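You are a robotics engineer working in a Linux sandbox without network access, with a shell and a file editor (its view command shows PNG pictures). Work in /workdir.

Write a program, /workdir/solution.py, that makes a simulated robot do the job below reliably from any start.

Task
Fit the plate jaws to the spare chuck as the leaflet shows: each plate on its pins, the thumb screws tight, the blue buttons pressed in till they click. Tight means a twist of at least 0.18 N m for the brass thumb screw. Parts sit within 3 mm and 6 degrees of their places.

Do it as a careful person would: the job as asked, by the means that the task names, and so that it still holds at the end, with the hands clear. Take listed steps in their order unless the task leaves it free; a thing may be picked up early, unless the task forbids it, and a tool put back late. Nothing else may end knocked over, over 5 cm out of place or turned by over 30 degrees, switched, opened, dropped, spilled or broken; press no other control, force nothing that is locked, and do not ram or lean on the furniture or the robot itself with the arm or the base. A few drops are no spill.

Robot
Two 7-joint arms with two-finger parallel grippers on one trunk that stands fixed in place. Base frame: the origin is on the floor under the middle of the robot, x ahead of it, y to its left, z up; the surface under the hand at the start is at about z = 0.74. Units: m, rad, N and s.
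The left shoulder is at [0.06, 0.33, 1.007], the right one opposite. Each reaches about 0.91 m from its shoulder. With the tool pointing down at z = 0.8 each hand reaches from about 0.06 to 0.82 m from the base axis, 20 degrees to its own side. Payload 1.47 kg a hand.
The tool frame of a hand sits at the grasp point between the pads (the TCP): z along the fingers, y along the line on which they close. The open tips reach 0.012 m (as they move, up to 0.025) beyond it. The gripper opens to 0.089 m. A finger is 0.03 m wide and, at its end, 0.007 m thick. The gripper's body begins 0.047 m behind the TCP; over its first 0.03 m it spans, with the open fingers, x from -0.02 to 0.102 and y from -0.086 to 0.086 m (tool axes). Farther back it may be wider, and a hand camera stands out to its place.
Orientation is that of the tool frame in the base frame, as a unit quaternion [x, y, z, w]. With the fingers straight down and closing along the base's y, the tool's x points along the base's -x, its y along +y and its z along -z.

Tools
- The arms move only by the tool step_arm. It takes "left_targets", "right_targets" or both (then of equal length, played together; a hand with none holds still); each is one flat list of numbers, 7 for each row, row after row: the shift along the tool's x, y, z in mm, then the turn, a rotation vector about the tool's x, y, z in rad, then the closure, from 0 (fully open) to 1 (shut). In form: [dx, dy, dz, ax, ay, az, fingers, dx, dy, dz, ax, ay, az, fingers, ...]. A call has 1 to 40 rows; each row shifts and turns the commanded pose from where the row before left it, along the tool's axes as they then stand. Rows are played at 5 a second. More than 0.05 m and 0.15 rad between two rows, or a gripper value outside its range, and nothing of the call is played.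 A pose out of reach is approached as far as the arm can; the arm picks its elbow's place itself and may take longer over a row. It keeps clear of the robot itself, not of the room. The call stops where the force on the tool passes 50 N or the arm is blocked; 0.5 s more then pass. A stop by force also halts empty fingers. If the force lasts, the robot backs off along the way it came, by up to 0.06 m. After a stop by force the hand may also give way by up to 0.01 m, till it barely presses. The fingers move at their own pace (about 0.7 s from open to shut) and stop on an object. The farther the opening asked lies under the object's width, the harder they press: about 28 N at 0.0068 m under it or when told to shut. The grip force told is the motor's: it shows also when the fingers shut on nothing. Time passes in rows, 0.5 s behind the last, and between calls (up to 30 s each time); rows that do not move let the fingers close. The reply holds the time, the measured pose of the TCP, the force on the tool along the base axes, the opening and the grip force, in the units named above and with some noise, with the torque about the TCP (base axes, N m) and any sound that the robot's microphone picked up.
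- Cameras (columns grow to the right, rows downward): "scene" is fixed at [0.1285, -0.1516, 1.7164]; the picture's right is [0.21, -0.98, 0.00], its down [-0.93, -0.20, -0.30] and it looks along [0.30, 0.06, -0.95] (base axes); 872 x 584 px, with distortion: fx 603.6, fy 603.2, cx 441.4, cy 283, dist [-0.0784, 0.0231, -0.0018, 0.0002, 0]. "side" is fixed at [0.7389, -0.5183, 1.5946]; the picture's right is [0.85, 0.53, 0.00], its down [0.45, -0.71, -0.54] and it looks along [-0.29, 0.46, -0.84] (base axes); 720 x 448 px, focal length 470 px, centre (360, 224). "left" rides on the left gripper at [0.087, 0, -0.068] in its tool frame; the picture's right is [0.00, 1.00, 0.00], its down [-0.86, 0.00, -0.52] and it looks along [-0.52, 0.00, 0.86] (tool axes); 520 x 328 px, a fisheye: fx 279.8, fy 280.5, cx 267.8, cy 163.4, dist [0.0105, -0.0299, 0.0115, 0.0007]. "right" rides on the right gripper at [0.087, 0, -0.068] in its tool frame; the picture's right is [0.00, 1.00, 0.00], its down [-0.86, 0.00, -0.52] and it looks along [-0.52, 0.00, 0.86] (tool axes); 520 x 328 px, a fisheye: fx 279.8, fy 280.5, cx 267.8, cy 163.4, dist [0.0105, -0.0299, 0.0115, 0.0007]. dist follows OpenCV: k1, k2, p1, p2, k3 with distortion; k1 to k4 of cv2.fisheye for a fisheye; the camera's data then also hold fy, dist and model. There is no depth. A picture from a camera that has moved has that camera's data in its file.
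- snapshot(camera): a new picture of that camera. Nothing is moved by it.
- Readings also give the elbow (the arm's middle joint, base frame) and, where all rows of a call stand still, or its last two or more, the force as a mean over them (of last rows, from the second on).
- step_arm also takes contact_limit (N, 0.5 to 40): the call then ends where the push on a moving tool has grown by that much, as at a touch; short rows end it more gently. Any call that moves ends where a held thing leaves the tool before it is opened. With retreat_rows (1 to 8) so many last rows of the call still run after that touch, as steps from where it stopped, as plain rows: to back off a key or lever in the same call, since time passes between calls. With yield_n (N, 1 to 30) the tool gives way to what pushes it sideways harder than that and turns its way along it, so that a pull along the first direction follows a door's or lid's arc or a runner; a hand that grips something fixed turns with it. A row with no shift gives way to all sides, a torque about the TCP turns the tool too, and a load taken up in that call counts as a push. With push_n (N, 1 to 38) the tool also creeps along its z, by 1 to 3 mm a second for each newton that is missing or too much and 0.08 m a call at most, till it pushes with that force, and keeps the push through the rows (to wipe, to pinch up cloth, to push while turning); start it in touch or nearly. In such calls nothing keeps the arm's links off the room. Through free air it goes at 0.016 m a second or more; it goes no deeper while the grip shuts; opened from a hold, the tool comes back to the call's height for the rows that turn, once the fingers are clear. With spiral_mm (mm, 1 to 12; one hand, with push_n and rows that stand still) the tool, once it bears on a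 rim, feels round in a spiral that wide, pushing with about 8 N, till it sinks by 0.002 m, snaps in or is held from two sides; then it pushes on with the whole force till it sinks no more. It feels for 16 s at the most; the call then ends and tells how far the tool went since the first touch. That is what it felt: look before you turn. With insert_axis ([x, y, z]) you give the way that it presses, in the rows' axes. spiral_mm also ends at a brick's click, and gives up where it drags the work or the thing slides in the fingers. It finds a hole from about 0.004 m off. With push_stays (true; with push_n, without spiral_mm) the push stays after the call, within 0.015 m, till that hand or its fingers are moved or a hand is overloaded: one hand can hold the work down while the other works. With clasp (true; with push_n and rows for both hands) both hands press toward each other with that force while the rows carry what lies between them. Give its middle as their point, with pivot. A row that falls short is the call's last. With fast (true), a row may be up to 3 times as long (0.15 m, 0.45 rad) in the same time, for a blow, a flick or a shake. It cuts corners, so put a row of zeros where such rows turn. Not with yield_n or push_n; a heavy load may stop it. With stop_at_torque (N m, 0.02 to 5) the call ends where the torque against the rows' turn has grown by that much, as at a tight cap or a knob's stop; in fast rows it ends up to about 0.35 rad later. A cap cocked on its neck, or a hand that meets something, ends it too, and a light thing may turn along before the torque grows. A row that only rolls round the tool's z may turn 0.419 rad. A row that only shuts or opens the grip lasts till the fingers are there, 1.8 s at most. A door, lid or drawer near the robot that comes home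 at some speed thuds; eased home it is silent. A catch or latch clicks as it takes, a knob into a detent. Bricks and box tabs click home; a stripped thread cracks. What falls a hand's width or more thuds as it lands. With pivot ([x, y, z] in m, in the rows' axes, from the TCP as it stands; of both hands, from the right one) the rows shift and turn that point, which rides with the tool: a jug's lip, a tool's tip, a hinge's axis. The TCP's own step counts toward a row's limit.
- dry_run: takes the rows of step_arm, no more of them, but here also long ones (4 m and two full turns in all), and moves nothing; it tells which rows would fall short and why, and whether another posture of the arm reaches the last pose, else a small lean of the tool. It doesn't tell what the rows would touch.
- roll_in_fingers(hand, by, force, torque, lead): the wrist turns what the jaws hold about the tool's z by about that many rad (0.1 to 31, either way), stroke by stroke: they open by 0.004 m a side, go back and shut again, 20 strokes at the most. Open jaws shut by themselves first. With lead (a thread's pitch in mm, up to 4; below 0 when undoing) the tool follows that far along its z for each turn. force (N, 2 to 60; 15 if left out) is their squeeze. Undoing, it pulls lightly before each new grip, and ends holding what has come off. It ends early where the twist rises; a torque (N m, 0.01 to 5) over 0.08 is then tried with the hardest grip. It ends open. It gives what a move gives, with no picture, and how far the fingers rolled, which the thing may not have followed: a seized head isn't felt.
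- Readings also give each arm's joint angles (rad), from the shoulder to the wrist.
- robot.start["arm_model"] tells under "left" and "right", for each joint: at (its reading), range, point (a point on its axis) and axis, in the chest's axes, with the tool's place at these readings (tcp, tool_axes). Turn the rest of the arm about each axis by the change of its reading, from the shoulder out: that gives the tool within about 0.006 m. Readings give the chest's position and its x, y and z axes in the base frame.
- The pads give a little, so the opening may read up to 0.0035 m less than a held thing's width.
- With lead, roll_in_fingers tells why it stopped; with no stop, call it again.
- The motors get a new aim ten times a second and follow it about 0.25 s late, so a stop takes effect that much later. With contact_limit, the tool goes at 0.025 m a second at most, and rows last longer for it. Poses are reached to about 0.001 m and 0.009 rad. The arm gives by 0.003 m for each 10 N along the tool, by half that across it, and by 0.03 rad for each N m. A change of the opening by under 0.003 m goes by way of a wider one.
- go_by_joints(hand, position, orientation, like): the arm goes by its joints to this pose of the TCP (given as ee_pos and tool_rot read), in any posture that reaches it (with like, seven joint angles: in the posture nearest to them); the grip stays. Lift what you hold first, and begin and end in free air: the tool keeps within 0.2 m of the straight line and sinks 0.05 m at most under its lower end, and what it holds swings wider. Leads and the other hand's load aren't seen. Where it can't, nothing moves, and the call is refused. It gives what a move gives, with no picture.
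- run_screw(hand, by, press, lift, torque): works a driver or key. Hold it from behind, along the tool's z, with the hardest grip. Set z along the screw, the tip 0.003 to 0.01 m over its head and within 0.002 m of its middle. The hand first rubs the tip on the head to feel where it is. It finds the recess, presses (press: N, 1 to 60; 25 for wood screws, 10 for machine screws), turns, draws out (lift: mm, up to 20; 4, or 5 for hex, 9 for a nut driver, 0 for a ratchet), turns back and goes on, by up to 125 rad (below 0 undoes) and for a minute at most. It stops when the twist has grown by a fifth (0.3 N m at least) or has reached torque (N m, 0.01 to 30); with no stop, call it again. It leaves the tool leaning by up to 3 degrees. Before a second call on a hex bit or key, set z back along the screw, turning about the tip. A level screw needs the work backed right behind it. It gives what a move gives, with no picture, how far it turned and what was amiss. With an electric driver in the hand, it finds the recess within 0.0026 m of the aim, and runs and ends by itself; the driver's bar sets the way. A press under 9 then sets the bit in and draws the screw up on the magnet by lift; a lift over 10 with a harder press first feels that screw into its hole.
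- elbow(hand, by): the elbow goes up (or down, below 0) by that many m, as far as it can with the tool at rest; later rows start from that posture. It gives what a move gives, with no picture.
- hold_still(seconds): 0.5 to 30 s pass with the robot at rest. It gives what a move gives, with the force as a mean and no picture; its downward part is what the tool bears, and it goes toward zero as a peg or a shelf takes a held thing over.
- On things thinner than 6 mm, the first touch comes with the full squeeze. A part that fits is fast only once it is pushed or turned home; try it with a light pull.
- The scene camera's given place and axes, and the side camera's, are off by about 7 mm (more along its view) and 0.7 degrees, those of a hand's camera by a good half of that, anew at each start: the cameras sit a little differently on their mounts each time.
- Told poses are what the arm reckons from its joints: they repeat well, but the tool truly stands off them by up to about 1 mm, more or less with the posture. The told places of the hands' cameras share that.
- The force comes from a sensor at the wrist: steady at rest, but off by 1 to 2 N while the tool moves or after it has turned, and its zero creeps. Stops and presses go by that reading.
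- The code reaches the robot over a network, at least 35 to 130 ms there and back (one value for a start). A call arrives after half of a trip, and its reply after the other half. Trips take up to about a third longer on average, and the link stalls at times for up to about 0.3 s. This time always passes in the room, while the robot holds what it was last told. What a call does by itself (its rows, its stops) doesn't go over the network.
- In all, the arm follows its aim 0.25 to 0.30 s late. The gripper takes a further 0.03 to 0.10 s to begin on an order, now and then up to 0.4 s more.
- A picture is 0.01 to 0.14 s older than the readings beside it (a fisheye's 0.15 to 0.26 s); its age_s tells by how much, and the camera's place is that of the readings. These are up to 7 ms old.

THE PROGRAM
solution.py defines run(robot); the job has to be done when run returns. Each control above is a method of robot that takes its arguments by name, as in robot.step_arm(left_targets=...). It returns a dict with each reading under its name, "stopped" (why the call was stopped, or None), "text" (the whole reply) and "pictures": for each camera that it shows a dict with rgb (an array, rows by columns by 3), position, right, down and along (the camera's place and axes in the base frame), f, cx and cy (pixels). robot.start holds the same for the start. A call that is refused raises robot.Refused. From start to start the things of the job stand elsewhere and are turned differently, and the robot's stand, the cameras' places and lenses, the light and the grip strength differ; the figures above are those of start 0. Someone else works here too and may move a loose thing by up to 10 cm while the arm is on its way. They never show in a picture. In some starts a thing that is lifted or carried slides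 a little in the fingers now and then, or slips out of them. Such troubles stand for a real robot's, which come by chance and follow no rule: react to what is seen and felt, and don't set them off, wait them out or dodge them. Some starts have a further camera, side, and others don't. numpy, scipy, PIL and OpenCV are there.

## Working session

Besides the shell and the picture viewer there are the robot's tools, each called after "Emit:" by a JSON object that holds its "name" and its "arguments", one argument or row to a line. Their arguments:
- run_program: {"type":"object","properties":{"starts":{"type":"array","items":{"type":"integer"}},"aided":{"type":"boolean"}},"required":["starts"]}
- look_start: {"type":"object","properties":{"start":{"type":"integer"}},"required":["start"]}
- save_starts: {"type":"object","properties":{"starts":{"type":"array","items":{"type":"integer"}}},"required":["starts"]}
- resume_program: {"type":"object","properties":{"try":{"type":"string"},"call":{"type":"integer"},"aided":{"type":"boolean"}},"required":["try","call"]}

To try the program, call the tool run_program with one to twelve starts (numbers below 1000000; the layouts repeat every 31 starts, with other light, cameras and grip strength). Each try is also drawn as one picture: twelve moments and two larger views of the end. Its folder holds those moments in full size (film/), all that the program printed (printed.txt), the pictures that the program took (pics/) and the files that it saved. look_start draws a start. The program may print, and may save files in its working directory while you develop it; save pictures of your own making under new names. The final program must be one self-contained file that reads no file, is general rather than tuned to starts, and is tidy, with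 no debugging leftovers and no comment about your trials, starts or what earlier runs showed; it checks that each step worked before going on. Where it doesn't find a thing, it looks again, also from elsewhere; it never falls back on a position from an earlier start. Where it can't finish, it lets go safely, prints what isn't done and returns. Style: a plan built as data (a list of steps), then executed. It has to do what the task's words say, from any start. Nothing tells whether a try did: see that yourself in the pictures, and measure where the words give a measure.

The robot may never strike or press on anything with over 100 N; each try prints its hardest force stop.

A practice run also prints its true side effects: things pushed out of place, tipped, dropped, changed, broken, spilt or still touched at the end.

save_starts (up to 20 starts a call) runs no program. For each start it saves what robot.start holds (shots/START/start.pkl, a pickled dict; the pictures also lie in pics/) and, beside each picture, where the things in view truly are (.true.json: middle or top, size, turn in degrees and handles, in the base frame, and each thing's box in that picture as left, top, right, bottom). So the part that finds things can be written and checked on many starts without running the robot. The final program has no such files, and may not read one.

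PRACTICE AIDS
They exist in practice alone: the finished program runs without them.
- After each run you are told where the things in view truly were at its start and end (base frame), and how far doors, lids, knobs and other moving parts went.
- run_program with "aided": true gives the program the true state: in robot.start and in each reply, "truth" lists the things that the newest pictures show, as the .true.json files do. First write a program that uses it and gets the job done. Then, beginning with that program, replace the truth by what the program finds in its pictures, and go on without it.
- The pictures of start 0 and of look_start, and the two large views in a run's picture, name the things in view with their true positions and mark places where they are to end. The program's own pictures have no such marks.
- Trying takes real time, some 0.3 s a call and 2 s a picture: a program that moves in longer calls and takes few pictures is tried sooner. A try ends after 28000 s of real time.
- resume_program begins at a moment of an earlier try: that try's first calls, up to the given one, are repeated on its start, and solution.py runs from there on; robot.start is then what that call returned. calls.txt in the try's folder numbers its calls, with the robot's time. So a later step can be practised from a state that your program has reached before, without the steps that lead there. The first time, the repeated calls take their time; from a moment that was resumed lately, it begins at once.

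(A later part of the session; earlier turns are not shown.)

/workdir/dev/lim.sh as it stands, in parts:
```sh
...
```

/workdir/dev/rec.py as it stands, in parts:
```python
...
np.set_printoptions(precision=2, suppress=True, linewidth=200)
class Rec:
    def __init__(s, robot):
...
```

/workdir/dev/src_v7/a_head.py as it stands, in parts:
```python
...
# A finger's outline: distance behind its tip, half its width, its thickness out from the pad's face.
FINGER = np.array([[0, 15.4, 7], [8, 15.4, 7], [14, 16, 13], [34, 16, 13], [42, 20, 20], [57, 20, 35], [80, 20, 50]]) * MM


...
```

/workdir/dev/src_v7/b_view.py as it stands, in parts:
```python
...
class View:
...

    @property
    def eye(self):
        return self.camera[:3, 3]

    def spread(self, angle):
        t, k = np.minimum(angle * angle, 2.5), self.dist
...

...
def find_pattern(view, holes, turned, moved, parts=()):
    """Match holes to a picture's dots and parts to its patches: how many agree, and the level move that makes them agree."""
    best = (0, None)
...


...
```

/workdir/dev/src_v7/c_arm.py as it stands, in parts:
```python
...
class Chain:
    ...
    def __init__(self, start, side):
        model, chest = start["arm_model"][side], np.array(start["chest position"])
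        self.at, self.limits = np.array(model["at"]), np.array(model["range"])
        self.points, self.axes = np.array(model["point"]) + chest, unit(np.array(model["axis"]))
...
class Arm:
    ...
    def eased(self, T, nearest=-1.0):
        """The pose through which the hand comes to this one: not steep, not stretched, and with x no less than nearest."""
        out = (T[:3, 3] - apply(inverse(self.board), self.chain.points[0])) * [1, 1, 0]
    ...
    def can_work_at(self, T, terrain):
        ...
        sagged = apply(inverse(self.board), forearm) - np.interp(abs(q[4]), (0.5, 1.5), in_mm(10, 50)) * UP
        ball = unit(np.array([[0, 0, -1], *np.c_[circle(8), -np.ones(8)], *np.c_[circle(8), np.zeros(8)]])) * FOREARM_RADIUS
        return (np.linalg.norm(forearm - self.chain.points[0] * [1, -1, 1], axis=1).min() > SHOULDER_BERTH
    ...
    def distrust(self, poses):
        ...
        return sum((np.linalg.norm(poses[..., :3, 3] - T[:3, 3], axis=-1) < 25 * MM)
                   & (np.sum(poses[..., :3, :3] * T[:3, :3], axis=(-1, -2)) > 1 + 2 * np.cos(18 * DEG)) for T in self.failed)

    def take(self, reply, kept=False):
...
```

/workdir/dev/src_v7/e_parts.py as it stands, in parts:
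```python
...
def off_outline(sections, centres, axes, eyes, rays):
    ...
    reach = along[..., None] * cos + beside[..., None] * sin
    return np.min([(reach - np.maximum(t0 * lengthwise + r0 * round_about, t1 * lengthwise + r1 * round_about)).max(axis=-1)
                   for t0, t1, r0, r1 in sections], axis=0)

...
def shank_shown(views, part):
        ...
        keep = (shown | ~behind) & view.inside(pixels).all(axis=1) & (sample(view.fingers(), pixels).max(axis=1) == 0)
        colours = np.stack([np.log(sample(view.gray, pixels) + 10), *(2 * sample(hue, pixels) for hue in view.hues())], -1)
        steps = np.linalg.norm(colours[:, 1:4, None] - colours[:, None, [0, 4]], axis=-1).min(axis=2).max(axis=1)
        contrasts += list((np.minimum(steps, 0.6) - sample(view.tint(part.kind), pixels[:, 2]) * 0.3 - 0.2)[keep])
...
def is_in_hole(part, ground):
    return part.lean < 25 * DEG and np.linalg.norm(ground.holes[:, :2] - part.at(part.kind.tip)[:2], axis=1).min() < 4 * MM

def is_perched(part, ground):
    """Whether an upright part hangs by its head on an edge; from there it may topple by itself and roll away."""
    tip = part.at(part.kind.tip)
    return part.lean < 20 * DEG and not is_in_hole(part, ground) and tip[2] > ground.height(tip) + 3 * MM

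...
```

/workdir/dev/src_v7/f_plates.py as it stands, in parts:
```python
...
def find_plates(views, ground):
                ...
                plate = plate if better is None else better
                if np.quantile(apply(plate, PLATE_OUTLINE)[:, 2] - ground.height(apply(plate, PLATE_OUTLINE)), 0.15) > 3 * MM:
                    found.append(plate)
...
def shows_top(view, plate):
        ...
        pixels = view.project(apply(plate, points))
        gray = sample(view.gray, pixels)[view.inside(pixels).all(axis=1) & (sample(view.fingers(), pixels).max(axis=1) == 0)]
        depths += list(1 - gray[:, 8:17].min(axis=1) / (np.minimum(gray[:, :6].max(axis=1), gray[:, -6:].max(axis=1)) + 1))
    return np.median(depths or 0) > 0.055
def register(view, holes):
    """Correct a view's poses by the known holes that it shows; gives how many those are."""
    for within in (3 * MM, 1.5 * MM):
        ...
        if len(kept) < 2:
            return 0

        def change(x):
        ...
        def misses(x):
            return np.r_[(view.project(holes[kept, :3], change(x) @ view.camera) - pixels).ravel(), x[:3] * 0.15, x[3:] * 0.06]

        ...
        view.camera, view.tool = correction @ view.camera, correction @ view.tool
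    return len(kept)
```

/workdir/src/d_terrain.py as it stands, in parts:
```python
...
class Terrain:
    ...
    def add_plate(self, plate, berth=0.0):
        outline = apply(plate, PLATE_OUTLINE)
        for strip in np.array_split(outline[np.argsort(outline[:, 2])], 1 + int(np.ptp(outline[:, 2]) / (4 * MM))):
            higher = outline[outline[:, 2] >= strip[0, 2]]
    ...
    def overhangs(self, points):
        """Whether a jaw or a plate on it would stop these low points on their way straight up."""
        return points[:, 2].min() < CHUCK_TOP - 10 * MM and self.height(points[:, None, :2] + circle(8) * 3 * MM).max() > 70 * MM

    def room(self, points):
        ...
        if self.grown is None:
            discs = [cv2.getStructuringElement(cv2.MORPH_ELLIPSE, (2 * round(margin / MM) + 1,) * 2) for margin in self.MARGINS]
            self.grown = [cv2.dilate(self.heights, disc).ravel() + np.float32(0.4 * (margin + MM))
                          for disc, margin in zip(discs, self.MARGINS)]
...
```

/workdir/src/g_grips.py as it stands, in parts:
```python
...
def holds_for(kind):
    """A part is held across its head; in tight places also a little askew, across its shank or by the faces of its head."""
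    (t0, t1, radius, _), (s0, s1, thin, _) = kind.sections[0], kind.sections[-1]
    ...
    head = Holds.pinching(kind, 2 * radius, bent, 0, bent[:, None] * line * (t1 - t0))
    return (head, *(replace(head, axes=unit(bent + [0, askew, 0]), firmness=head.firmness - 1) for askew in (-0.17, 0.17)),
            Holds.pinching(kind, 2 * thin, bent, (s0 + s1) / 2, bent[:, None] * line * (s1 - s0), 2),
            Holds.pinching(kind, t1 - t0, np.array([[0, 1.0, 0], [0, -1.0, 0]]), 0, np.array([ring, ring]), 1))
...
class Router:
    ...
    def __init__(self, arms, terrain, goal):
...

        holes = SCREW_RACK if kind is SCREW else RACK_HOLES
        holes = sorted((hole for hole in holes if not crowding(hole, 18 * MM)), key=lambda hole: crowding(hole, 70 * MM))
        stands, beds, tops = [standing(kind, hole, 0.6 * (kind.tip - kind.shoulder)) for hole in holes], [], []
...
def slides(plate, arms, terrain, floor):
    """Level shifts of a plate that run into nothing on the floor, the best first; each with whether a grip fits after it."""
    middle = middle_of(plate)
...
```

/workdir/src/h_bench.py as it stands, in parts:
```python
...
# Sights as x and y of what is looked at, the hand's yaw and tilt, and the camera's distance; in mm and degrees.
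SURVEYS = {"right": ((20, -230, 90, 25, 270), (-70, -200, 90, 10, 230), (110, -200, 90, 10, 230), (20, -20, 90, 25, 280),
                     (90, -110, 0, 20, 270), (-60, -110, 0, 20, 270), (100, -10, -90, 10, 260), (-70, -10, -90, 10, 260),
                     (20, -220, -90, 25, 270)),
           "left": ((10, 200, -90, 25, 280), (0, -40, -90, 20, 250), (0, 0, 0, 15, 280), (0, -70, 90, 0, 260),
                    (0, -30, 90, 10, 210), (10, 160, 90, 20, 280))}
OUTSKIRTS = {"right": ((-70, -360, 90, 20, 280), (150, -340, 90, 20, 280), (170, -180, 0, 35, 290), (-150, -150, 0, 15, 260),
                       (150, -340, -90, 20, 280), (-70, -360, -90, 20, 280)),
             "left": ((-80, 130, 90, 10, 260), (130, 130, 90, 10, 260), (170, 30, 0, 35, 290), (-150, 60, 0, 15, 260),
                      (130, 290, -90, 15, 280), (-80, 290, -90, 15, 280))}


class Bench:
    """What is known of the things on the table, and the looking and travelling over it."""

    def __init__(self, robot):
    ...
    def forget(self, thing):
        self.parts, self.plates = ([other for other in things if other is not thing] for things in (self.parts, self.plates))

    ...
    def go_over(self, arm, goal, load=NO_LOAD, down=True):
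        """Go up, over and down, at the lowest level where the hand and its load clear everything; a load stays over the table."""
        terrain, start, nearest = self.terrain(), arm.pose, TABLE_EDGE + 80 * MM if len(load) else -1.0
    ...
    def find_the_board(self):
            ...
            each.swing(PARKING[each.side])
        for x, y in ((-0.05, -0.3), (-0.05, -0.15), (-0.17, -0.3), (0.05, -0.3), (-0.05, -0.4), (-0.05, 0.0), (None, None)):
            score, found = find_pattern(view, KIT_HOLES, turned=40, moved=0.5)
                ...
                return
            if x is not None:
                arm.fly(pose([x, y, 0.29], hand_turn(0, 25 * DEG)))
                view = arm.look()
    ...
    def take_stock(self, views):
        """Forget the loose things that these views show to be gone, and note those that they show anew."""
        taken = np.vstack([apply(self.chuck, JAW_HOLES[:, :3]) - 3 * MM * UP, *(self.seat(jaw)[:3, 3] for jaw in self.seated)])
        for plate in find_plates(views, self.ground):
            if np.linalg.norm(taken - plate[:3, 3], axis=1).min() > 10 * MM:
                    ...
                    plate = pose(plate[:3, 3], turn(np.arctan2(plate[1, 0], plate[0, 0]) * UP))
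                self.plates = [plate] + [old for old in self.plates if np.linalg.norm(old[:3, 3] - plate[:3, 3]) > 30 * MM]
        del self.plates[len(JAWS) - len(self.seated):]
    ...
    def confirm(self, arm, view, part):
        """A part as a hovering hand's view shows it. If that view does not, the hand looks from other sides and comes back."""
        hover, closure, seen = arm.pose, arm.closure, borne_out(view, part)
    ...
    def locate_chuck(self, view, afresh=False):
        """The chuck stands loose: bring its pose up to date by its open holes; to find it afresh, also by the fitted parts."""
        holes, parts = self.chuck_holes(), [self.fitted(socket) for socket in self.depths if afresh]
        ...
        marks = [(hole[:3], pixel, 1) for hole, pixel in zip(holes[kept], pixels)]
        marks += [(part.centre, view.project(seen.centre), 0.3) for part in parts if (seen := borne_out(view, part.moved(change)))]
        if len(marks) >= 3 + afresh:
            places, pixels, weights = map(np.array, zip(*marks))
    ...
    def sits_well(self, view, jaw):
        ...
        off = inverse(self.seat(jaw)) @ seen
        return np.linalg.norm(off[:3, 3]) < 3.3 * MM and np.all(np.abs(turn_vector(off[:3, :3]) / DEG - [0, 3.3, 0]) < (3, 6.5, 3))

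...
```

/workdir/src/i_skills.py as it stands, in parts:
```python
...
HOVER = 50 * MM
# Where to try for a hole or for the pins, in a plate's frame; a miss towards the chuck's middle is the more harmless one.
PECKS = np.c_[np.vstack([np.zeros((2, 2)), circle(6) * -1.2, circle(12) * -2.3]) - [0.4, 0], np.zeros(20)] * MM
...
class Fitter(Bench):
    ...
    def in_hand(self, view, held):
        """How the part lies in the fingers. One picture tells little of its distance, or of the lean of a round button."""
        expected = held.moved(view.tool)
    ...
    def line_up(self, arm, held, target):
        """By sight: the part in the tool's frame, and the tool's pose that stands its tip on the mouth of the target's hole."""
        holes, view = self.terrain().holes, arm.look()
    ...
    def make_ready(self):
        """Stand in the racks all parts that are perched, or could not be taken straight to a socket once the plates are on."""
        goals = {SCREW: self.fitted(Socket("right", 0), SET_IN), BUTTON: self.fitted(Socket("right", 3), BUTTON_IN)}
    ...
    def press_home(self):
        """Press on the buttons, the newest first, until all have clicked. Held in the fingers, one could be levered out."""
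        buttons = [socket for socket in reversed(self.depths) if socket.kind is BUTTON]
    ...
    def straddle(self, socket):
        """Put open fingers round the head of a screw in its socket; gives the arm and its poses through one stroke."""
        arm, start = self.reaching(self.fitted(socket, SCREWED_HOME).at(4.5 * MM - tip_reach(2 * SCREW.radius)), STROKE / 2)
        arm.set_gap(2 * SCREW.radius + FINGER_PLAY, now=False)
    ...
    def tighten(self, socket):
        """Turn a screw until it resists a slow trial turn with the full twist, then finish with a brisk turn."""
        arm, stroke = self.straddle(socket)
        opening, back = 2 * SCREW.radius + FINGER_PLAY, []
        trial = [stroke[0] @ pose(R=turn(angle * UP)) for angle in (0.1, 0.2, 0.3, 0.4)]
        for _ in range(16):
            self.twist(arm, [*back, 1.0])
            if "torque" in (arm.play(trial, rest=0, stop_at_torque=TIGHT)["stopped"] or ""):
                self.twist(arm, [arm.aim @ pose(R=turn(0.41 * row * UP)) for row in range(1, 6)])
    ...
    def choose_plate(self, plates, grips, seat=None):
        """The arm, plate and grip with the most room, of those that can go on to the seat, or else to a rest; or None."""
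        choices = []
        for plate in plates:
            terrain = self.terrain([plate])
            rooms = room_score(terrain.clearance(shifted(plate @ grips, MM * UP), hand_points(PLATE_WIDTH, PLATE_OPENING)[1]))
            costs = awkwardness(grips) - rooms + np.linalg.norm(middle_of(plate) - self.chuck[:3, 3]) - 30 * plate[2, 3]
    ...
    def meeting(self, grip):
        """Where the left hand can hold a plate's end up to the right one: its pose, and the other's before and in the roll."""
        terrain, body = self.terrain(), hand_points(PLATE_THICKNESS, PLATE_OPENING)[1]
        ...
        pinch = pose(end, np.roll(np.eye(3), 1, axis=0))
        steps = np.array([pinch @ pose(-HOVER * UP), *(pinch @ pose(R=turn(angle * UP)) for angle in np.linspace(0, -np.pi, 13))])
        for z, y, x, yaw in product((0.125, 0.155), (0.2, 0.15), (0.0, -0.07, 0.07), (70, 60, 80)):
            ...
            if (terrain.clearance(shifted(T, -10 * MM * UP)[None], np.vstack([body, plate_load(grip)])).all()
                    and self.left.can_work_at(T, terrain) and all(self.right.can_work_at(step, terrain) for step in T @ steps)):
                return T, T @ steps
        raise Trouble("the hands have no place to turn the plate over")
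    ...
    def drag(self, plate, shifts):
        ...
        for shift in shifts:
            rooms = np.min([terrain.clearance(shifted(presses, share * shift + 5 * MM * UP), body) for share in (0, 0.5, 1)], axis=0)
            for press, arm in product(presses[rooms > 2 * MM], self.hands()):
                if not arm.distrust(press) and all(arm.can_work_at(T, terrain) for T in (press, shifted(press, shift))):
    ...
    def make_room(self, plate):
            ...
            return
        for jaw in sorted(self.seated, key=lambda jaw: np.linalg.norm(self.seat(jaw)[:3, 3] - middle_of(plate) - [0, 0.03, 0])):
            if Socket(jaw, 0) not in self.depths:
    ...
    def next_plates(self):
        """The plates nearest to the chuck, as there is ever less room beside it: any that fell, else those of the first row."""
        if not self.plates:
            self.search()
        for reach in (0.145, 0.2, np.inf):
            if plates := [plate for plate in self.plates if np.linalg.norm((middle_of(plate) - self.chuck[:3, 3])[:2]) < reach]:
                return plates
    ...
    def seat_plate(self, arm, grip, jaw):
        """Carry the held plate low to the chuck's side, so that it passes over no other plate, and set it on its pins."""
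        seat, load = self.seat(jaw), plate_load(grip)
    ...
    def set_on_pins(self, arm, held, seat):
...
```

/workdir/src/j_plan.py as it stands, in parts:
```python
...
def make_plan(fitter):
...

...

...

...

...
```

```bash
cd /workdir; cp -r src dev/src_v8; cat > /tmp/e.py <<'E'
import sys; sys.path.insert(0,'dev')
from ed import *
sub('a_head.py',"FINGER = np.array([[0, 15.4, 7], [8, 15.4, 7], [14, 16, 13], [34, 16, 13], [42, 20, 20], [57, 20, 35], [80, 20, 50]]) * MM",
 "FINGER = np.array([[0, 15.4, 7], [8, 15.4, 7], [14, 16, 13], [34, 16, 13],\n                   [42, 20, 20], [57, 20, 35], [80, 20, 50]]) * MM")
sub('b_view.py',"Match holes to a picture's dots and parts to its patches: how many agree, and the level move that makes them agree.",
 "Match holes to a picture's dots and parts to its patches: how many agree, and after which level move.")
sub('c_arm.py','self.at, self.limits = np.array(model["at"]), np.array(model["range"])','self.at = np.array(model["at"])')
sub('c_arm.py','''    @property
    def force(self):
        return self.board[:3, :3].T @ self.reading("ft_force")

''','')
sub('c_arm.py',"The pose through which the hand comes to this one: not steep, not stretched, and with x no less than nearest.",
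 "The pose through which the hand comes to this one: not steep, not stretched, and with x at least nearest.")
sub('c_arm.py',"ball = unit(np.array([[0, 0, -1], *np.c_[circle(8), -np.ones(8)], *np.c_[circle(8), np.zeros(8)]])) * FOREARM_RADIUS",
 "ball = unit(np.vstack([-UP, np.c_[circle(8), -np.ones(8)], np.c_[circle(8), np.zeros(8)]])) * FOREARM_RADIUS")
sub('c_arm.py',"> 1 + 2 * np.cos(18 * DEG)) for T in self.failed)","> 1 + 2 * np.cos(18 * DEG))\n                   for T in self.failed)")
sub('d_terrain.py',"return points[:, 2].min() < CHUCK_TOP - 10 * MM and self.height(points[:, None, :2] + circle(8) * 3 * MM).max() > 70 * MM",
 "around = points[:, None, :2] + circle(8) * 3 * MM\n        return points[:, 2].min() < CHUCK_TOP - 10 * MM and self.height(around).max() > 70 * MM")
sub('d_terrain.py',"(2 * round(margin / MM) + 1,) * 2) for margin in self.MARGINS]","(2 * round(margin / MM) + 1,) * 2)\n                     for margin in self.MARGINS]")
sub('e_parts.py',"""    return np.min([(reach - np.maximum(t0 * lengthwise + r0 * round_about, t1 * lengthwise + r1 * round_about)).max(axis=-1)
                   for t0, t1, r0, r1 in sections], axis=0)""","""    extents = [np.maximum(t0 * lengthwise + r0 * round_about, t1 * lengthwise + r1 * round_about)
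               for t0, t1, r0, r1 in sections]
    return np.min([(reach - extent).max(axis=-1) for extent in extents], axis=0)""")
sub('e_parts.py',"colours = np.stack([np.log(sample(view.gray, pixels) + 10), *(2 * sample(hue, pixels) for hue in view.hues())], -1)",
 "colours = np.stack([np.log(sample(view.gray, pixels) + 10),\n                            *(2 * sample(hue, pixels) for hue in view.hues())], axis=-1)")
sub('e_parts.py',"return part.lean < 25 * DEG and np.linalg.norm(ground.holes[:, :2] - part.at(part.kind.tip)[:2], axis=1).min() < 4 * MM",
 "tip = part.at(part.kind.tip)\n    return part.lean < 25 * DEG and np.linalg.norm(ground.holes[:, :2] - tip[:2], axis=1).min() < 4 * MM")
sub('f_plates.py',"if np.quantile(apply(plate, PLATE_OUTLINE)[:, 2] - ground.height(apply(plate, PLATE_OUTLINE)), 0.15) > 3 * MM:",
 "outline = apply(plate, PLATE_OUTLINE)\n                if np.quantile(outline[:, 2] - ground.height(outline), 0.15) > 3 * MM:")
sub('f_plates.py',"""        gray = sample(view.gray, pixels)[view.inside(pixels).all(axis=1) & (sample(view.fingers(), pixels).max(axis=1) == 0)]
        depths += list(1 - gray[:, 8:17].min(axis=1) / (np.minimum(gray[:, :6].max(axis=1), gray[:, -6:].max(axis=1)) + 1))""",
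"""        shown = view.inside(pixels).all(axis=1) & (sample(view.fingers(), pixels).max(axis=1) == 0)
        gray = sample(view.gray, pixels)[shown]
        beside = np.minimum(gray[:, :6].max(axis=1), gray[:, -6:].max(axis=1))
        depths += list(1 - gray[:, 8:17].min(axis=1) / (beside + 1))""")
sub('f_plates.py',"return np.r_[(view.project(holes[kept, :3], change(x) @ view.camera) - pixels).ravel(), x[:3] * 0.15, x[3:] * 0.06]",
 "off = view.project(holes[kept, :3], change(x) @ view.camera) - pixels\n            return np.r_[off.ravel(), x[:3] * 0.15, x[3:] * 0.06]")
sub('f_plates.py',"Correct a view's poses by the known holes that it shows; gives how many those are.","Correct a view's poses by the known holes that it shows.")
sub('f_plates.py',"            return 0\n","            return\n")
sub('f_plates.py',"    return len(kept)\n","")
sub('g_grips.py',"A part is held across its head; in tight places also a little askew, across its shank or by the faces of its head.",
 "A part is held across its head; in tight places also askew, across its shank or by the faces of its head.")
sub('g_grips.py',"return (head, *(replace(head, axes=unit(bent + [0, askew, 0]), firmness=head.firmness - 1) for askew in (-0.17, 0.17)),",
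 "return (head,\n            *(replace(head, axes=unit(bent + [0, askew, 0]), firmness=head.firmness - 1) for askew in (-0.17, 0.17)),")
sub('g_grips.py',"""        holes = SCREW_RACK if kind is SCREW else RACK_HOLES
        holes = sorted((hole for hole in holes if not crowding(hole, 18 * MM)), key=lambda hole: crowding(hole, 70 * MM))""",
"""        holes = [hole for hole in (SCREW_RACK if kind is SCREW else RACK_HOLES) if not crowding(hole, 18 * MM)]
        holes.sort(key=lambda hole: crowding(hole, 70 * MM))""")
sub('g_grips.py',"Level shifts of a plate that run into nothing on the floor, the best first; each with whether a grip fits after it.",
 "Level shifts of a plate that run into nothing on the floor, the best first; each with whether a grip fits then.")
s=open('src/h_bench.py').read(); a=s.index('SURVEYS = {'); b=s.index('\n\nclass Bench')
s=s[:a]+'''SURVEYS = {"right": ((20, -230, 90, 25, 270), (-70, -200, 90, 10, 230), (110, -200, 90, 10, 230),
                     (20, -20, 90, 25, 280), (90, -110, 0, 20, 270), (-60, -110, 0, 20, 270),
                     (100, -10, -90, 10, 260), (-70, -10, -90, 10, 260), (20, -220, -90, 25, 270)),
           "left": ((10, 200, -90, 25, 280), (0, -40, -90, 20, 250), (0, 0, 0, 15, 280),
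                    (0, -70, 90, 0, 260), (0, -30, 90, 10, 210), (10, 160, 90, 20, 280))}
OUTSKIRTS = {"right": ((-70, -360, 90, 20, 280), (150, -340, 90, 20, 280), (170, -180, 0, 35, 290),
                       (-150, -150, 0, 15, 260), (150, -340, -90, 20, 280), (-70, -360, -90, 20, 280)),
             "left": ((-80, 130, 90, 10, 260), (130, 130, 90, 10, 260), (170, 30, 0, 35, 290),
                      (-150, 60, 0, 15, 260), (130, 290, -90, 15, 280), (-80, 290, -90, 15, 280))}
# From where the right hand looks for the board, round the place where it would lie in front of the robot.
LOOKOUTS = ((-0.05, -0.3), (-0.05, -0.15), (-0.17, -0.3), (0.05, -0.3), (-0.05, -0.4), (-0.05, 0.0))
'''+s[b:]
open('src/h_bench.py','w').write(s)
sub('h_bench.py',"for x, y in ((-0.05, -0.3), (-0.05, -0.15), (-0.17, -0.3), (0.05, -0.3), (-0.05, -0.4), (-0.05, 0.0), (None, None)):","for lookout in (*LOOKOUTS, None):")
sub('h_bench.py',"""            if x is not None:
                arm.fly(pose([x, y, 0.29], hand_turn(0, 25 * DEG)))""","""            if lookout:
                arm.fly(pose([*lookout, 0.29], hand_turn(0, 25 * DEG)))""")
sub('h_bench.py',"        self.parts, self.plates = ([other for other in things if other is not thing] for things in (self.parts, self.plates))",
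 "        self.parts = [part for part in self.parts if part is not thing]\n        self.plates = [plate for plate in self.plates if plate is not thing]")
sub('h_bench.py',"Go up, over and down, at the lowest level where the hand and its load clear everything; a load stays over the table.",
 "Go up, over and down, as low as the hand and its load clear everything; a load stays over the table.")
sub('h_bench.py',"taken = np.vstack([apply(self.chuck, JAW_HOLES[:, :3]) - 3 * MM * UP, *(self.seat(jaw)[:3, 3] for jaw in self.seated)])",
 "taken = np.vstack([apply(self.chuck, JAW_HOLES[:, :3]) - 3 * MM * UP,\n                           *(self.seat(jaw)[:3, 3] for jaw in self.seated)])")
sub('h_bench.py',"self.plates = [plate] + [old for old in self.plates if np.linalg.norm(old[:3, 3] - plate[:3, 3]) > 30 * MM]",
 "self.plates = [plate] + [old for old in self.plates if np.linalg.norm((old - plate)[:3, 3]) > 30 * MM]")
sub('h_bench.py',"A part as a hovering hand's view shows it. If that view does not, the hand looks from other sides and comes back.",
 "A part as a hovering hand's view shows it. If it does not, the hand looks from other sides and comes back.")
sub('h_bench.py',"The chuck stands loose: bring its pose up to date by its open holes; to find it afresh, also by the fitted parts.",
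 "The chuck stands loose: follow it by its open holes; to find it afresh, also by the fitted parts.")
sub('h_bench.py',"view.project(seen.centre), 0.3) for part in parts if","view.project(seen.centre), 0.3)\n                  for part in parts if")
sub('h_bench.py',"return np.linalg.norm(off[:3, 3]) < 3.3 * MM and np.all(np.abs(turn_vector(off[:3, :3]) / DEG - [0, 3.3, 0]) < (3, 6.5, 3))",
 "angles = turn_vector(off[:3, :3]) / DEG\n        return np.linalg.norm(off[:3, 3]) < 3.3 * MM and np.all(np.abs(angles - [0, 3.3, 0]) < (3, 6.5, 3))")
S='i_skills.py'
sub(S,"# Where to try for a hole or for the pins, in a plate's frame; a miss towards the chuck's middle is the more harmless one.",
 "# Where to try for a hole or for the pins, in a plate's frame; a miss towards the chuck's middle does the least harm.")
sub(S,"How the part lies in the fingers. One picture tells little of its distance, or of the lean of a round button.","How the part lies in the fingers. One picture tells little of its distance, or of a round button's lean.")
sub(S,"By sight: the part in the tool's frame, and the tool's pose that stands its tip on the mouth of the target's hole.","By sight: the part in the tool's frame, and the tool's pose that stands its tip on the target's hole.")
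sub(S,"Stand in the racks all parts that are perched, or could not be taken straight to a socket once the plates are on.","Stand in the racks all parts that are perched, or would be hard to take once the plates are on.")
sub(S,"Press on the buttons, the newest first, until all have clicked. Held in the fingers, one could be levered out.","Press on the buttons with shut fingers, the newest first, until all have clicked.")
sub(S,"arm, start = self.reaching(self.fitted(socket, SCREWED_HOME).at(4.5 * MM - tip_reach(2 * SCREW.radius)), STROKE / 2)",
 "screw = self.fitted(socket, SCREWED_HOME)\n        arm, start = self.reaching(screw.at(4.5 * MM - tip_reach(2 * SCREW.radius)), STROKE / 2)")
sub(S,"The arm, plate and grip with the most room, of those that can go on to the seat, or else to a rest; or None.","The arm, plate and grip with the most room that can go on to the seat, or else to a rest; or None.")
sub(S,"""        choices = []
        for plate in plates:""","""        choices, body = [], hand_points(PLATE_WIDTH, PLATE_OPENING)[1]
        for plate in plates:""")
sub(S,"shifted(plate @ grips, MM * UP), hand_points(PLATE_WIDTH, PLATE_OPENING)[1]))","shifted(plate @ grips, MM * UP), body))")
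sub(S,"Where the left hand can hold a plate's end up to the right one: its pose, and the other's before and in the roll.","Where the left hand can hold a plate's end up to the right one: its pose, and the poses of the other.")
sub(S,"steps = np.array([pinch @ pose(-HOVER * UP), *(pinch @ pose(R=turn(angle * UP)) for angle in np.linspace(0, -np.pi, 13))])",
 "steps = pinch @ [pose(-HOVER * UP), *(pose(R=turn(angle * UP)) for angle in np.linspace(0, -np.pi, 13))]")
sub(S,"and self.left.can_work_at(T, terrain) and all(self.right","and self.left.can_work_at(T, terrain)\n                    and all(self.right")
sub(S,"rooms = np.min([terrain.clearance(shifted(presses, share * shift + 5 * MM * UP), body) for share in (0, 0.5, 1)], axis=0)",
 "rooms = np.min([terrain.clearance(shifted(presses, share * shift + 5 * MM * UP), body)\n                            for share in (0, 0.5, 1)], axis=0)")
sub(S,"for jaw in sorted(self.seated, key=lambda jaw: np.linalg.norm(self.seat(jaw)[:3, 3] - middle_of(plate) - [0, 0.03, 0])):",
 "beside = middle_of(plate) + [0, 30 * MM, 0]\n        for jaw in sorted(self.seated, key=lambda jaw: np.linalg.norm(self.seat(jaw)[:3, 3] - beside)):")
sub(S,"The plates nearest to the chuck, as there is ever less room beside it: any that fell, else those of the first row.","The plates nearest to the chuck, as there is ever less room there: any that fell, else the first row.")
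sub(S,"""        for reach in (0.145, 0.2, np.inf):
            if plates := [plate for plate in self.plates if np.linalg.norm((middle_of(plate) - self.chuck[:3, 3])[:2]) < reach]:""",
"""        distances = [np.linalg.norm((middle_of(plate) - self.chuck[:3, 3])[:2]) for plate in self.plates]
        for reach in (0.145, 0.2, np.inf):
            if plates := [plate for plate, distance in zip(self.plates, distances) if distance < reach]:""")
sub(S,"Carry the held plate low to the chuck's side, so that it passes over no other plate, and set it on its pins.","Carry the held plate low to the chuck's side, so that it passes over no other, and set it on its pins.")
sub(S,"Line the held plate up by sight and lower it, until it goes down over its pins; gives the tool's pose there.","Line the held plate up by sight and lower it until it goes over its pins; gives the tool's pose there.")
sub(S,"until it resists a slow trial turn with the full twist","until it resists a slow test turn with the full twist")
sub(S,"        trial = [stroke[0]","        test = [stroke[0]")
sub(S,"arm.play(trial, rest=0","arm.play(test, rest=0")
P='j_plan.py'
sub(P,'partial(fitter.fit_jaw_plate, jaw), lambda: jaw in fitter.seated)','partial(fitter.fit_jaw_plate, jaw),\n                    lambda: jaw in fitter.seated)')
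sub(P,'partial(action, socket), lambda: fitter.depths.get(socket, 0) >= depth, tries)','partial(action, socket),\n                    lambda: fitter.depths.get(socket, 0) >= depth, tries)')
sub(P,'fitter.press_home, lambda: fitter.clicks() >= count, 4))','fitter.press_home,\n                     lambda: fitter.clicks() >= count, tries=4))')
sub(P,'''def attempt(name, action, robot):
    try:
        action()
        return True
    except (Trouble, robot.Refused) as trouble:''','''def attempt(name, action, robot):
    """Run an action and tell whether it worked; a fit that cannot be worked out is a trouble like any other."""
    try:
        action()
        return True
    except (Trouble, robot.Refused, LookupError, ValueError, cv2.error) as trouble:''')
E
python /tmp/e.py; grep -q "Arm.force" dev/rec.py || sed -i "s/^class Rec:/Arm.force=property(lambda s: s.board[:3,:3].T@s.reading('ft_force'))\nclass Rec:/" dev/rec.py; ./build.sh; timeout 60 python dev/lint.py; awk 'length>120{print FILENAME":"FNR": "$0}' src/*.py; cat src/j_plan.py; grep -n "^$" -c solution.py; python - <<'E'
import re
s=open('/workdir/solution.py').read()
print([s[m.start()-60:m.end()+30] for m in re.finditer(r'\n\n\n\n',s)], [s[m.start()-30:m.end()+60] for m in re.finditer(r'[^\n]\n\n?# ------',s)])
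E
```

```text
unused def run
2354 lines; Counter({120: 1})
[]
src/g_grips.py:268:     """Level shifts of a plate that run into nothing on the floor, the best first; each with whether a grip fits then."""
# ---------------------------------------------------------------- the plan

@dataclass
class Step:
    """A step is done once its action has run through; if it has a test, for as long as that holds.

    The job goes on without a step that is not needed, once its tries are used up.
    """
    name: str
    action: Callable
    test: Callable = None
    tries: int = 8
    needed: bool = True
    ran: bool = False

    def is_open(self):
        return not (self.test() if self.test else self.ran) and (self.needed or self.tries > 0)


def make_plan(fitter):
    """The leaflet's steps in its order, after the looking and the laying ready."""
    def plate_step(jaw):
        return Step(f"set a plate on the pins of the {jaw} jaw", partial(fitter.fit_jaw_plate, jaw),
                    lambda: jaw in fitter.seated)

    def part_step(name, action, socket, depth, tries=8):
        return Step(f"{name} the {socket.jaw} plate", partial(action, socket),
                    lambda: fitter.depths.get(socket, 0) >= depth, tries)

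    def button_steps(count, socket):
        name = f"button {socket.index - 2}"
        return (part_step(f"set {name} into", fitter.set_in, socket, BUTTON_IN),
                Step(f"press {name} of the {socket.jaw} plate till it clicks", fitter.press_home,
                     lambda: fitter.clicks() >= count, tries=4))

    screws = [Socket(jaw, 0) for jaw in JAWS]
    buttons = [Socket(jaw, index) for jaw in ("far", "right", "left", "near") for index in (3, 4)]
    return [
        Step("find the board", fitter.find_the_board, tries=1),
        Step("find the plates, screws and buttons", fitter.survey, tries=3),
        Step("stand awkward screws and buttons in the racks", fitter.make_ready, tries=10, needed=False),
        *(plate_step(jaw) for jaw in JAWS),
        *(part_step("set a thumb screw into", fitter.set_in, socket, SET_IN) for socket in screws),
        *(part_step("run down the thumb screw of", fitter.run_down, socket, RUN_DOWN, tries=4) for socket in screws),
        *(part_step("tighten the thumb screw of", fitter.tighten, socket, SCREWED_HOME, tries=3) for socket in screws),
        *(step for count, socket in enumerate(buttons, 1) for step in button_steps(count, socket)),
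        Step("look the work over", fitter.check_all, tries=4),
        Step("take the hands clear", fitter.withdraw, tries=2),
    ]


def attempt(name, action, robot):
    """Run an action and tell whether it worked; a fit that cannot be worked out is a trouble like any other."""
    try:
        action()
        return True
    except (Trouble, robot.Refused, LookupError, ValueError, cv2.error) as trouble:
        print(f"{name}: {trouble}")
        return False


def run(robot):
    fitter = Fitter(robot)
    plan = make_plan(fitter)
    while (open_steps := [step for step in plan if step.is_open()]) and open_steps[0].tries:
        step = open_steps[0]
        step.tries -= 1
        step.ran = attempt(step.name, step.action, robot)
        if step.ran:
            print("Done:", step.name)
        else:
            attempt("look again", fitter.recover, robot)
    if open_steps:
        attempt("let go", fitter.let_go, robot)
        attempt("take the hands clear", fitter.withdraw, robot)
        print("Not done:", *(step.name for step in open_steps), sep="\n  ")
393
[] []
```

```bash
cd /workdir; python - <<'E'
import sys; sys.path.insert(0,'dev')
from ed import *
sub('g_grips.py',"Level shifts of a plate that run into nothing on the floor, the best first; each with whether a grip fits then.",
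 "Level shifts of a plate that run into nothing, the best first; each with whether a grip fits after it.")
E
./build.sh; cat > /tmp/s.py <<'E'
import sys; sys.path[:0]=['/workdir/dev','/workdir']
from t40 import *
import importlib.util, glob
old={}; exec(''.join(open(f).read() for f in sorted(glob.glob('/workdir/dev/src_v8/*.py'))),old)
log,ex=getlog('042_start79'); f=state('042_start79',40,[])
V=list(views_of(log[:36],arms_of(log,ex)).values()); V=[v for s,v in V][-15:]
w=[e for e in ex['ev'] if e[1]=='view'][-1][6]
for v in V: v.wood=w; register(v,KIT_HOLES)
a=find_plates(V,f.ground); b=old['find_plates'](V,f.ground); print(len(a),np.abs(np.array(a)-b).max(),[shows_top(V[9],p) for p in a],[old['shows_top'](V[9],p) for p in a])
f.parts=[]; f.plates=[]; f.take_stock(V); print(len(f.parts),len(f.plates),len(f.next_plates()))
c=f.choose_plate(f.next_plates(),PLAIN_GRIPS,f.seat('right')); print(c[0].side); print(f.meeting(c[2])[1].shape)
print(f.sits_well(V[3],'right'),f.terrain().overhangs(f.parts[0].slices().reshape(-1,3)),is_in_hole(f.parts[0],f.ground))
f.locate_chuck(V[3],afresh=True); print(f.chuck[:3,3]*1e3)
print([s.name for s in make_plan(f) if s.is_open()][:5], len(make_plan(f)))
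E
dev/lim.sh 200 python /tmp/s.py; dev/lim.sh 100 python dev/t55.py 041_start48; timeout 60 python dev/lint.py; md5sum solution.py; cp solution.py dev/final_v9.py; cp -r src dev/src_v9
```

```text
4 0.0 [np.True_, np.True_, np.True_, np.True_] [np.True_, np.True_, np.True_, np.True_]
12 4 2
left
(14, 4, 4)
False False False
[-0.   -0.01  0.  ]
['find the board', 'find the plates, screws and buttons', 'stand awkward screws and buttons in the racks', 'set a plate on the pins of the right jaw', 'set a plate on the pins of the left jaw'] 37
041_start48 7s 228MB 5 moves
    bu[  55 -301    9] l78 r w20 r21 tilt 1 SKEW >l90
unused def run
2354 lines; Counter()
[]
723d1bcd8d2dfecbf1645443a9b80357  solution.py
```

Emit:
{"name": "run_program", "arguments": {
  "starts": [1000,1001,1002,1003,1004,1005,1006,1007,1008,1009,1010,1011]
}}

```text
start 1000: the program ran to its end; ended at 1818 s after 1036 calls; force stops 0; side effects: none; picture: runs/043_start1000/film.png
truly, at the start (base frame, m): aluminium jaw plate middle [0.323, 0.223, 0.765], turned -90.0 degrees; aluminium jaw plate middle [0.471, 0.223, 0.765], turned -90.0 degrees; aluminium jaw plate middle [0.323, 0.13, 0.765], turned -90.0 degrees; aluminium jaw plate middle [0.471, 0.13, 0.765], turned -90.0 degrees; brass thumb screw middle [0.524, -0.01, 0.761], turned -85.0 degrees; brass thumb screw middle [0.23, -0.186, 0.757], turned 177.0 degrees; brass thumb screw middle [0.238, -0.253, 0.757], turned -64.0 degrees; brass thumb screw middle [0.57, -0.253, 0.757], turned -95.0 degrees; blue rubber button middle [0.493, -0.13, 0.765], turned 151.0 degrees; blue rubber button middle [0.438, -0.128, 0.765], turned -167.0 degrees; blue rubber button middle [0.35, -0.313, 0.749], turned 180.0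 degrees; blue rubber button middle [0.476, -0.283, 0.765], turned 165.0 degrees; blue rubber button middle [0.281, -0.06, 0.765], turned -143.0 degrees; blue rubber button middle [0.427, -0.312, 0.749], turned -19.0 degrees; blue rubber button middle [0.478, -0.072, 0.765], turned 83.0 degrees; blue rubber button middle [0.236, -0.094, 0.753], turned -47.0 degrees
truly, at the end (base frame, m): aluminium jaw plate middle [0.453, -0.015, 0.817], turned 0.0 degrees; aluminium jaw plate middle [0.317, -0.015, 0.817], turned -180.0 degrees; aluminium jaw plate middle [0.385, -0.082, 0.817], turned -90.0 degrees; aluminium jaw plate middle [0.385, 0.053, 0.817], turned 90.0 degrees; brass thumb screw middle [0.385, -0.069, 0.828], turned 62.0 degrees; brass thumb screw middle [0.385, 0.039, 0.828], turned -150.0 degrees; brass thumb screw middle [0.439, -0.015, 0.828], turned -38.0 degrees; brass thumb screw middle [0.33, -0.024, 0.831], turned -28.0 degrees; blue rubber button middle [0.493, -0.13, 0.765], turned 151.0 degrees; blue rubber button middle [0.503, -0.165, 0.779], turned 121.0 degrees; blue rubber button middle [0.338, -0.15, 0.77], turned 78.0 degrees; blue rubber button middle [0.476, -0.283, 0.765], turned 165.0 degrees; blue rubber button middle [0.281, -0.06, 0.765], turned -143.0 degrees; blue rubber button middle [0.337, -0.254, 0.77], turned -154.0 degrees; blue rubber button middle [0.285, -0.15, 0.77], turned 126.0 degrees; blue rubber button middle [0.236, -0.094, 0.753], turned -47.0 degrees
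Done: find the board
Done: find the plates, screws and buttons
Done: stand awkward screws and buttons in the racks
Done: set a plate on the pins of the right jaw
Done: set a plate on the pins of the left jaw
Done: set a plate on the pins of the far jaw
Done: set a plate on the pins of the near jaw
Done: set a thumb screw into the right plate
Done: set a thumb screw into the left plate
set a thumb screw into the far plate: the thumb screw does not show where it should be
Done: set a thumb screw into the far plate
set a thumb screw into the near plate: the thumb screw does not show where it should be
set a thumb screw into the near plate: the thumb screw does not show where it should be
set a thumb screw into the near plate: no thumb screw can be gripped where it lies
set a plate on the pins of the near jaw: no plate is to be seen
set a plate on the pins of the near jaw: no plate is to be seen
set a plate on the pins of the near jaw: no plate is to be seen
set a plate on the pins of the near jaw: no plate is to be seen
set a plate on the pins of the near jaw: no plate is to be seen
set a plate on the pins of the near jaw: no plate is to be seen
set a plate on the pins of the near jaw: no plate is to be seen
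Not done:
  set a plate on the pins of the near jaw
  set a thumb screw into the near plate
  run down the thumb screw of the right plate
  run down the thumb screw of the left plate
  run down the thumb screw of the far plate
  run down the thumb screw of the near plate
  tighten the thumb screw of the right plate
  tighten the thumb screw of the left plate
  tighten the thumb screw of the far plate
  tighten the thumb screw of the near plate
  set button 1 into the far plate
  press button 1 of the far plate till it clicks
  set button 2 into the far plate
  press button 2 of the far plate till it clicks
  set button 1 into the right plate
  press button 1 of the right plate till it clicks
  set button 2 into the right plate
  press button 2 of the right plate till it clicks
  set button 1 into the left plate
  press button 1 of the left plate till it clicks
  set button 2 into the left plate
  press button 2 of the left plate till it clicks
  set button 1 into the near plate
  press button 1 of the near plate till it clicks
  set button 2 into the near plate
  press button 2 of the near plate till it clicks
  look the work over
  take the hands clear

start 1001: the program ran to its end; ended at 1156 s after 593 calls; force stops 0; side effects: none; picture: runs/043_start1001/film.png
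truly, at the start (base frame, m): aluminium jaw plate middle [0.323, 0.223, 0.765], turned -90.0 degrees; aluminium jaw plate middle [0.471, 0.223, 0.765], turned -90.0 degrees; aluminium jaw plate middle [0.323, 0.13, 0.765], turned -90.0 degrees; aluminium jaw plate middle [0.471, 0.13, 0.765], turned -90.0 degrees; brass thumb screw middle [0.528, -0.02, 0.769], turned -82.0 degrees; brass thumb screw middle [0.59, -0.257, 0.757], turned 117.0 degrees; brass thumb screw middle [0.413, -0.173, 0.769], turned -34.0 degrees; brass thumb screw middle [0.26, -0.192, 0.768], turned 37.0 degrees; blue rubber button middle [0.25, -0.07, 0.765], turned 26.0 degrees; blue rubber button middle [0.248, 0.04, 0.765], turned -80.0 degrees; blue rubber button middle [0.285, -0.254, 0.77], turned -90.0 degrees; blue rubber button middle [0.211, -0.276, 0.753], turned -71.0 degrees; blue rubber button middle [0.516, -0.104, 0.761], turned -62.0 degrees; blue rubber button middle [0.501, 0.031, 0.765], turned 114.0 degrees; blue rubber button middle [0.481, -0.048, 0.765], turned -152.0 degrees; blue rubber button middle [0.227, -0.013, 0.749], turned 91.0 degrees
truly, at the end (base frame, m): aluminium jaw plate middle [0.318, -0.013, 0.817], turned 179.0 degrees; aluminium jaw plate middle [0.452, -0.017, 0.817], turned -2.0 degrees; aluminium jaw plate middle [0.386, 0.052, 0.817], turned 89.0 degrees; aluminium jaw plate middle [0.383, -0.082, 0.817], turned -91.0 degrees; brass thumb screw middle [0.386, 0.039, 0.822], turned -64.0 degrees; brass thumb screw middle [0.331, -0.014, 0.822], turned 114.0 degrees; brass thumb screw middle [0.384, -0.069, 0.822], turned -19.0 degrees; brass thumb screw middle [0.439, -0.016, 0.822], turned 49.0 degrees; blue rubber button middle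 [0.35, 0.06, 0.827], turned -19.0 degrees; blue rubber button middle [0.422, 0.058, 0.827], turned -140.0 degrees; blue rubber button middle [0.311, 0.023, 0.827], turned 15.0 degrees; blue rubber button middle [0.419, -0.09, 0.827], turned 168.0 degrees; blue rubber button middle [0.461, 0.019, 0.827], turned -116.0 degrees; blue rubber button middle [0.459, -0.053, 0.827], turned 69.0 degrees; blue rubber button middle [0.309, -0.049, 0.827], turned 96.0 degrees; blue rubber button middle [0.347, -0.089, 0.827], turned 117.0 degrees
Done: find the board
Done: find the plates, screws and buttons
stand awkward screws and buttons in the racks: the button does not show where it should be
Done: stand awkward screws and buttons in the racks
Done: set a plate on the pins of the right jaw
Done: set a plate on the pins of the left jaw
Done: set a plate on the pins of the far jaw
Done: set a plate on the pins of the near jaw
Done: set a thumb screw into the right plate
Done: set a thumb screw into the left plate
Done: set a thumb screw into the far plate
Done: set a thumb screw into the near plate
Done: run down the thumb screw of the right plate
Done: run down the thumb screw of the left plate
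Done: run down the thumb screw of the far plate
Done: run down the thumb screw of the near plate
Done: tighten the thumb screw of the right plate
Done: tighten the thumb screw of the left plate
Done: tighten the thumb screw of the far plate
Done: tighten the thumb screw of the near plate
Done: set button 1 into the far plate
Done: set button 2 into the far plate
Done: set button 1 into the right plate
Done: set button 2 into the right plate
Done: set button 1 into the left plate
Done: set button 2 into the left plate
Done: set button 1 into the near plate
Done: press button 1 of the near plate till it clicks
Done: set button 2 into the near plate
Done: look the work over
Done: take the hands clear

start 1002: the program ran to its end; ended at 1079 s after 532 calls; force stops 0; side effects: none; picture: runs/043_start1002/film.png
truly, at the start (base frame, m): aluminium jaw plate middle [0.473, 0.273, 0.765], turned -90.0 degrees; aluminium jaw plate middle [0.621, 0.273, 0.765], turned -90.0 degrees; aluminium jaw plate middle [0.473, 0.18, 0.765], turned -90.0 degrees; aluminium jaw plate middle [0.621, 0.18, 0.765], turned -90.0 degrees; brass thumb screw middle [0.532, -0.071, 0.769], turned -76.0 degrees; brass thumb screw middle [0.662, 0.106, 0.769], turned 126.0 degrees; brass thumb screw middle [0.646, -0.063, 0.769], turned -81.0 degrees; brass thumb screw middle [0.566, -0.249, 0.757], turned -173.0 degrees; blue rubber button middle [0.638, -0.224, 0.765], turned 97.0 degrees; blue rubber button middle [0.508, -0.254, 0.753], turned 4.0 degrees; blue rubber button middle [0.414, 0.096, 0.765], turned -148.0 degrees; blue rubber button middle [0.602, -0.075, 0.765], turned -120.0 degrees; blue rubber button middle [0.73, -0.219, 0.749], turned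 95.0 degrees; blue rubber button middle [0.676, 0.045, 0.765], turned 74.0 degrees; blue rubber button middle [0.448, -0.058, 0.765], turned -141.0 degrees; blue rubber button middle [0.396, -0.287, 0.753], turned -77.0 degrees
truly, at the end (base frame, m): aluminium jaw plate middle [0.468, 0.036, 0.817], turned 179.0 degrees; aluminium jaw plate middle [0.602, 0.033, 0.817], turned -1.0 degrees; aluminium jaw plate middle [0.534, -0.032, 0.817], turned -91.0 degrees; aluminium jaw plate middle [0.536, 0.101, 0.817], turned 89.0 degrees; brass thumb screw middle [0.589, 0.033, 0.822], turned -128.0 degrees; brass thumb screw middle [0.536, 0.089, 0.822], turned 114.0 degrees; brass thumb screw middle [0.534, -0.019, 0.822], turned -20.0 degrees; brass thumb screw middle [0.481, 0.036, 0.822], turned 110.0 degrees; blue rubber button middle [0.459, 0.0, 0.827], turned 52.0 degrees; blue rubber button middle [0.461, 0.072, 0.827], turned 3.0 degrees; blue rubber button middle [0.572, 0.108, 0.827], turned -103.0 degrees; blue rubber button middle [0.611, 0.069, 0.827], turned 165.0 degrees; blue rubber button middle [0.57, -0.041, 0.827], turned -17.0 degrees; blue rubber button middle [0.609, -0.003, 0.827], turned -136.0 degrees; blue rubber button middle [0.498, -0.039, 0.827], turned -141.0 degrees; blue rubber button middle [0.5, 0.11, 0.827], turned -130.0 degrees
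Done: find the board
Done: find the plates, screws and buttons
Done: stand awkward screws and buttons in the racks
Done: set a plate on the pins of the right jaw
Done: set a plate on the pins of the left jaw
Done: set a plate on the pins of the far jaw
Done: set a plate on the pins of the near jaw
Done: set a thumb screw into the right plate
Done: set a thumb screw into the left plate
Done: set a thumb screw into the far plate
Done: set a thumb screw into the near plate
Done: run down the thumb screw of the right plate
Done: run down the thumb screw of the left plate
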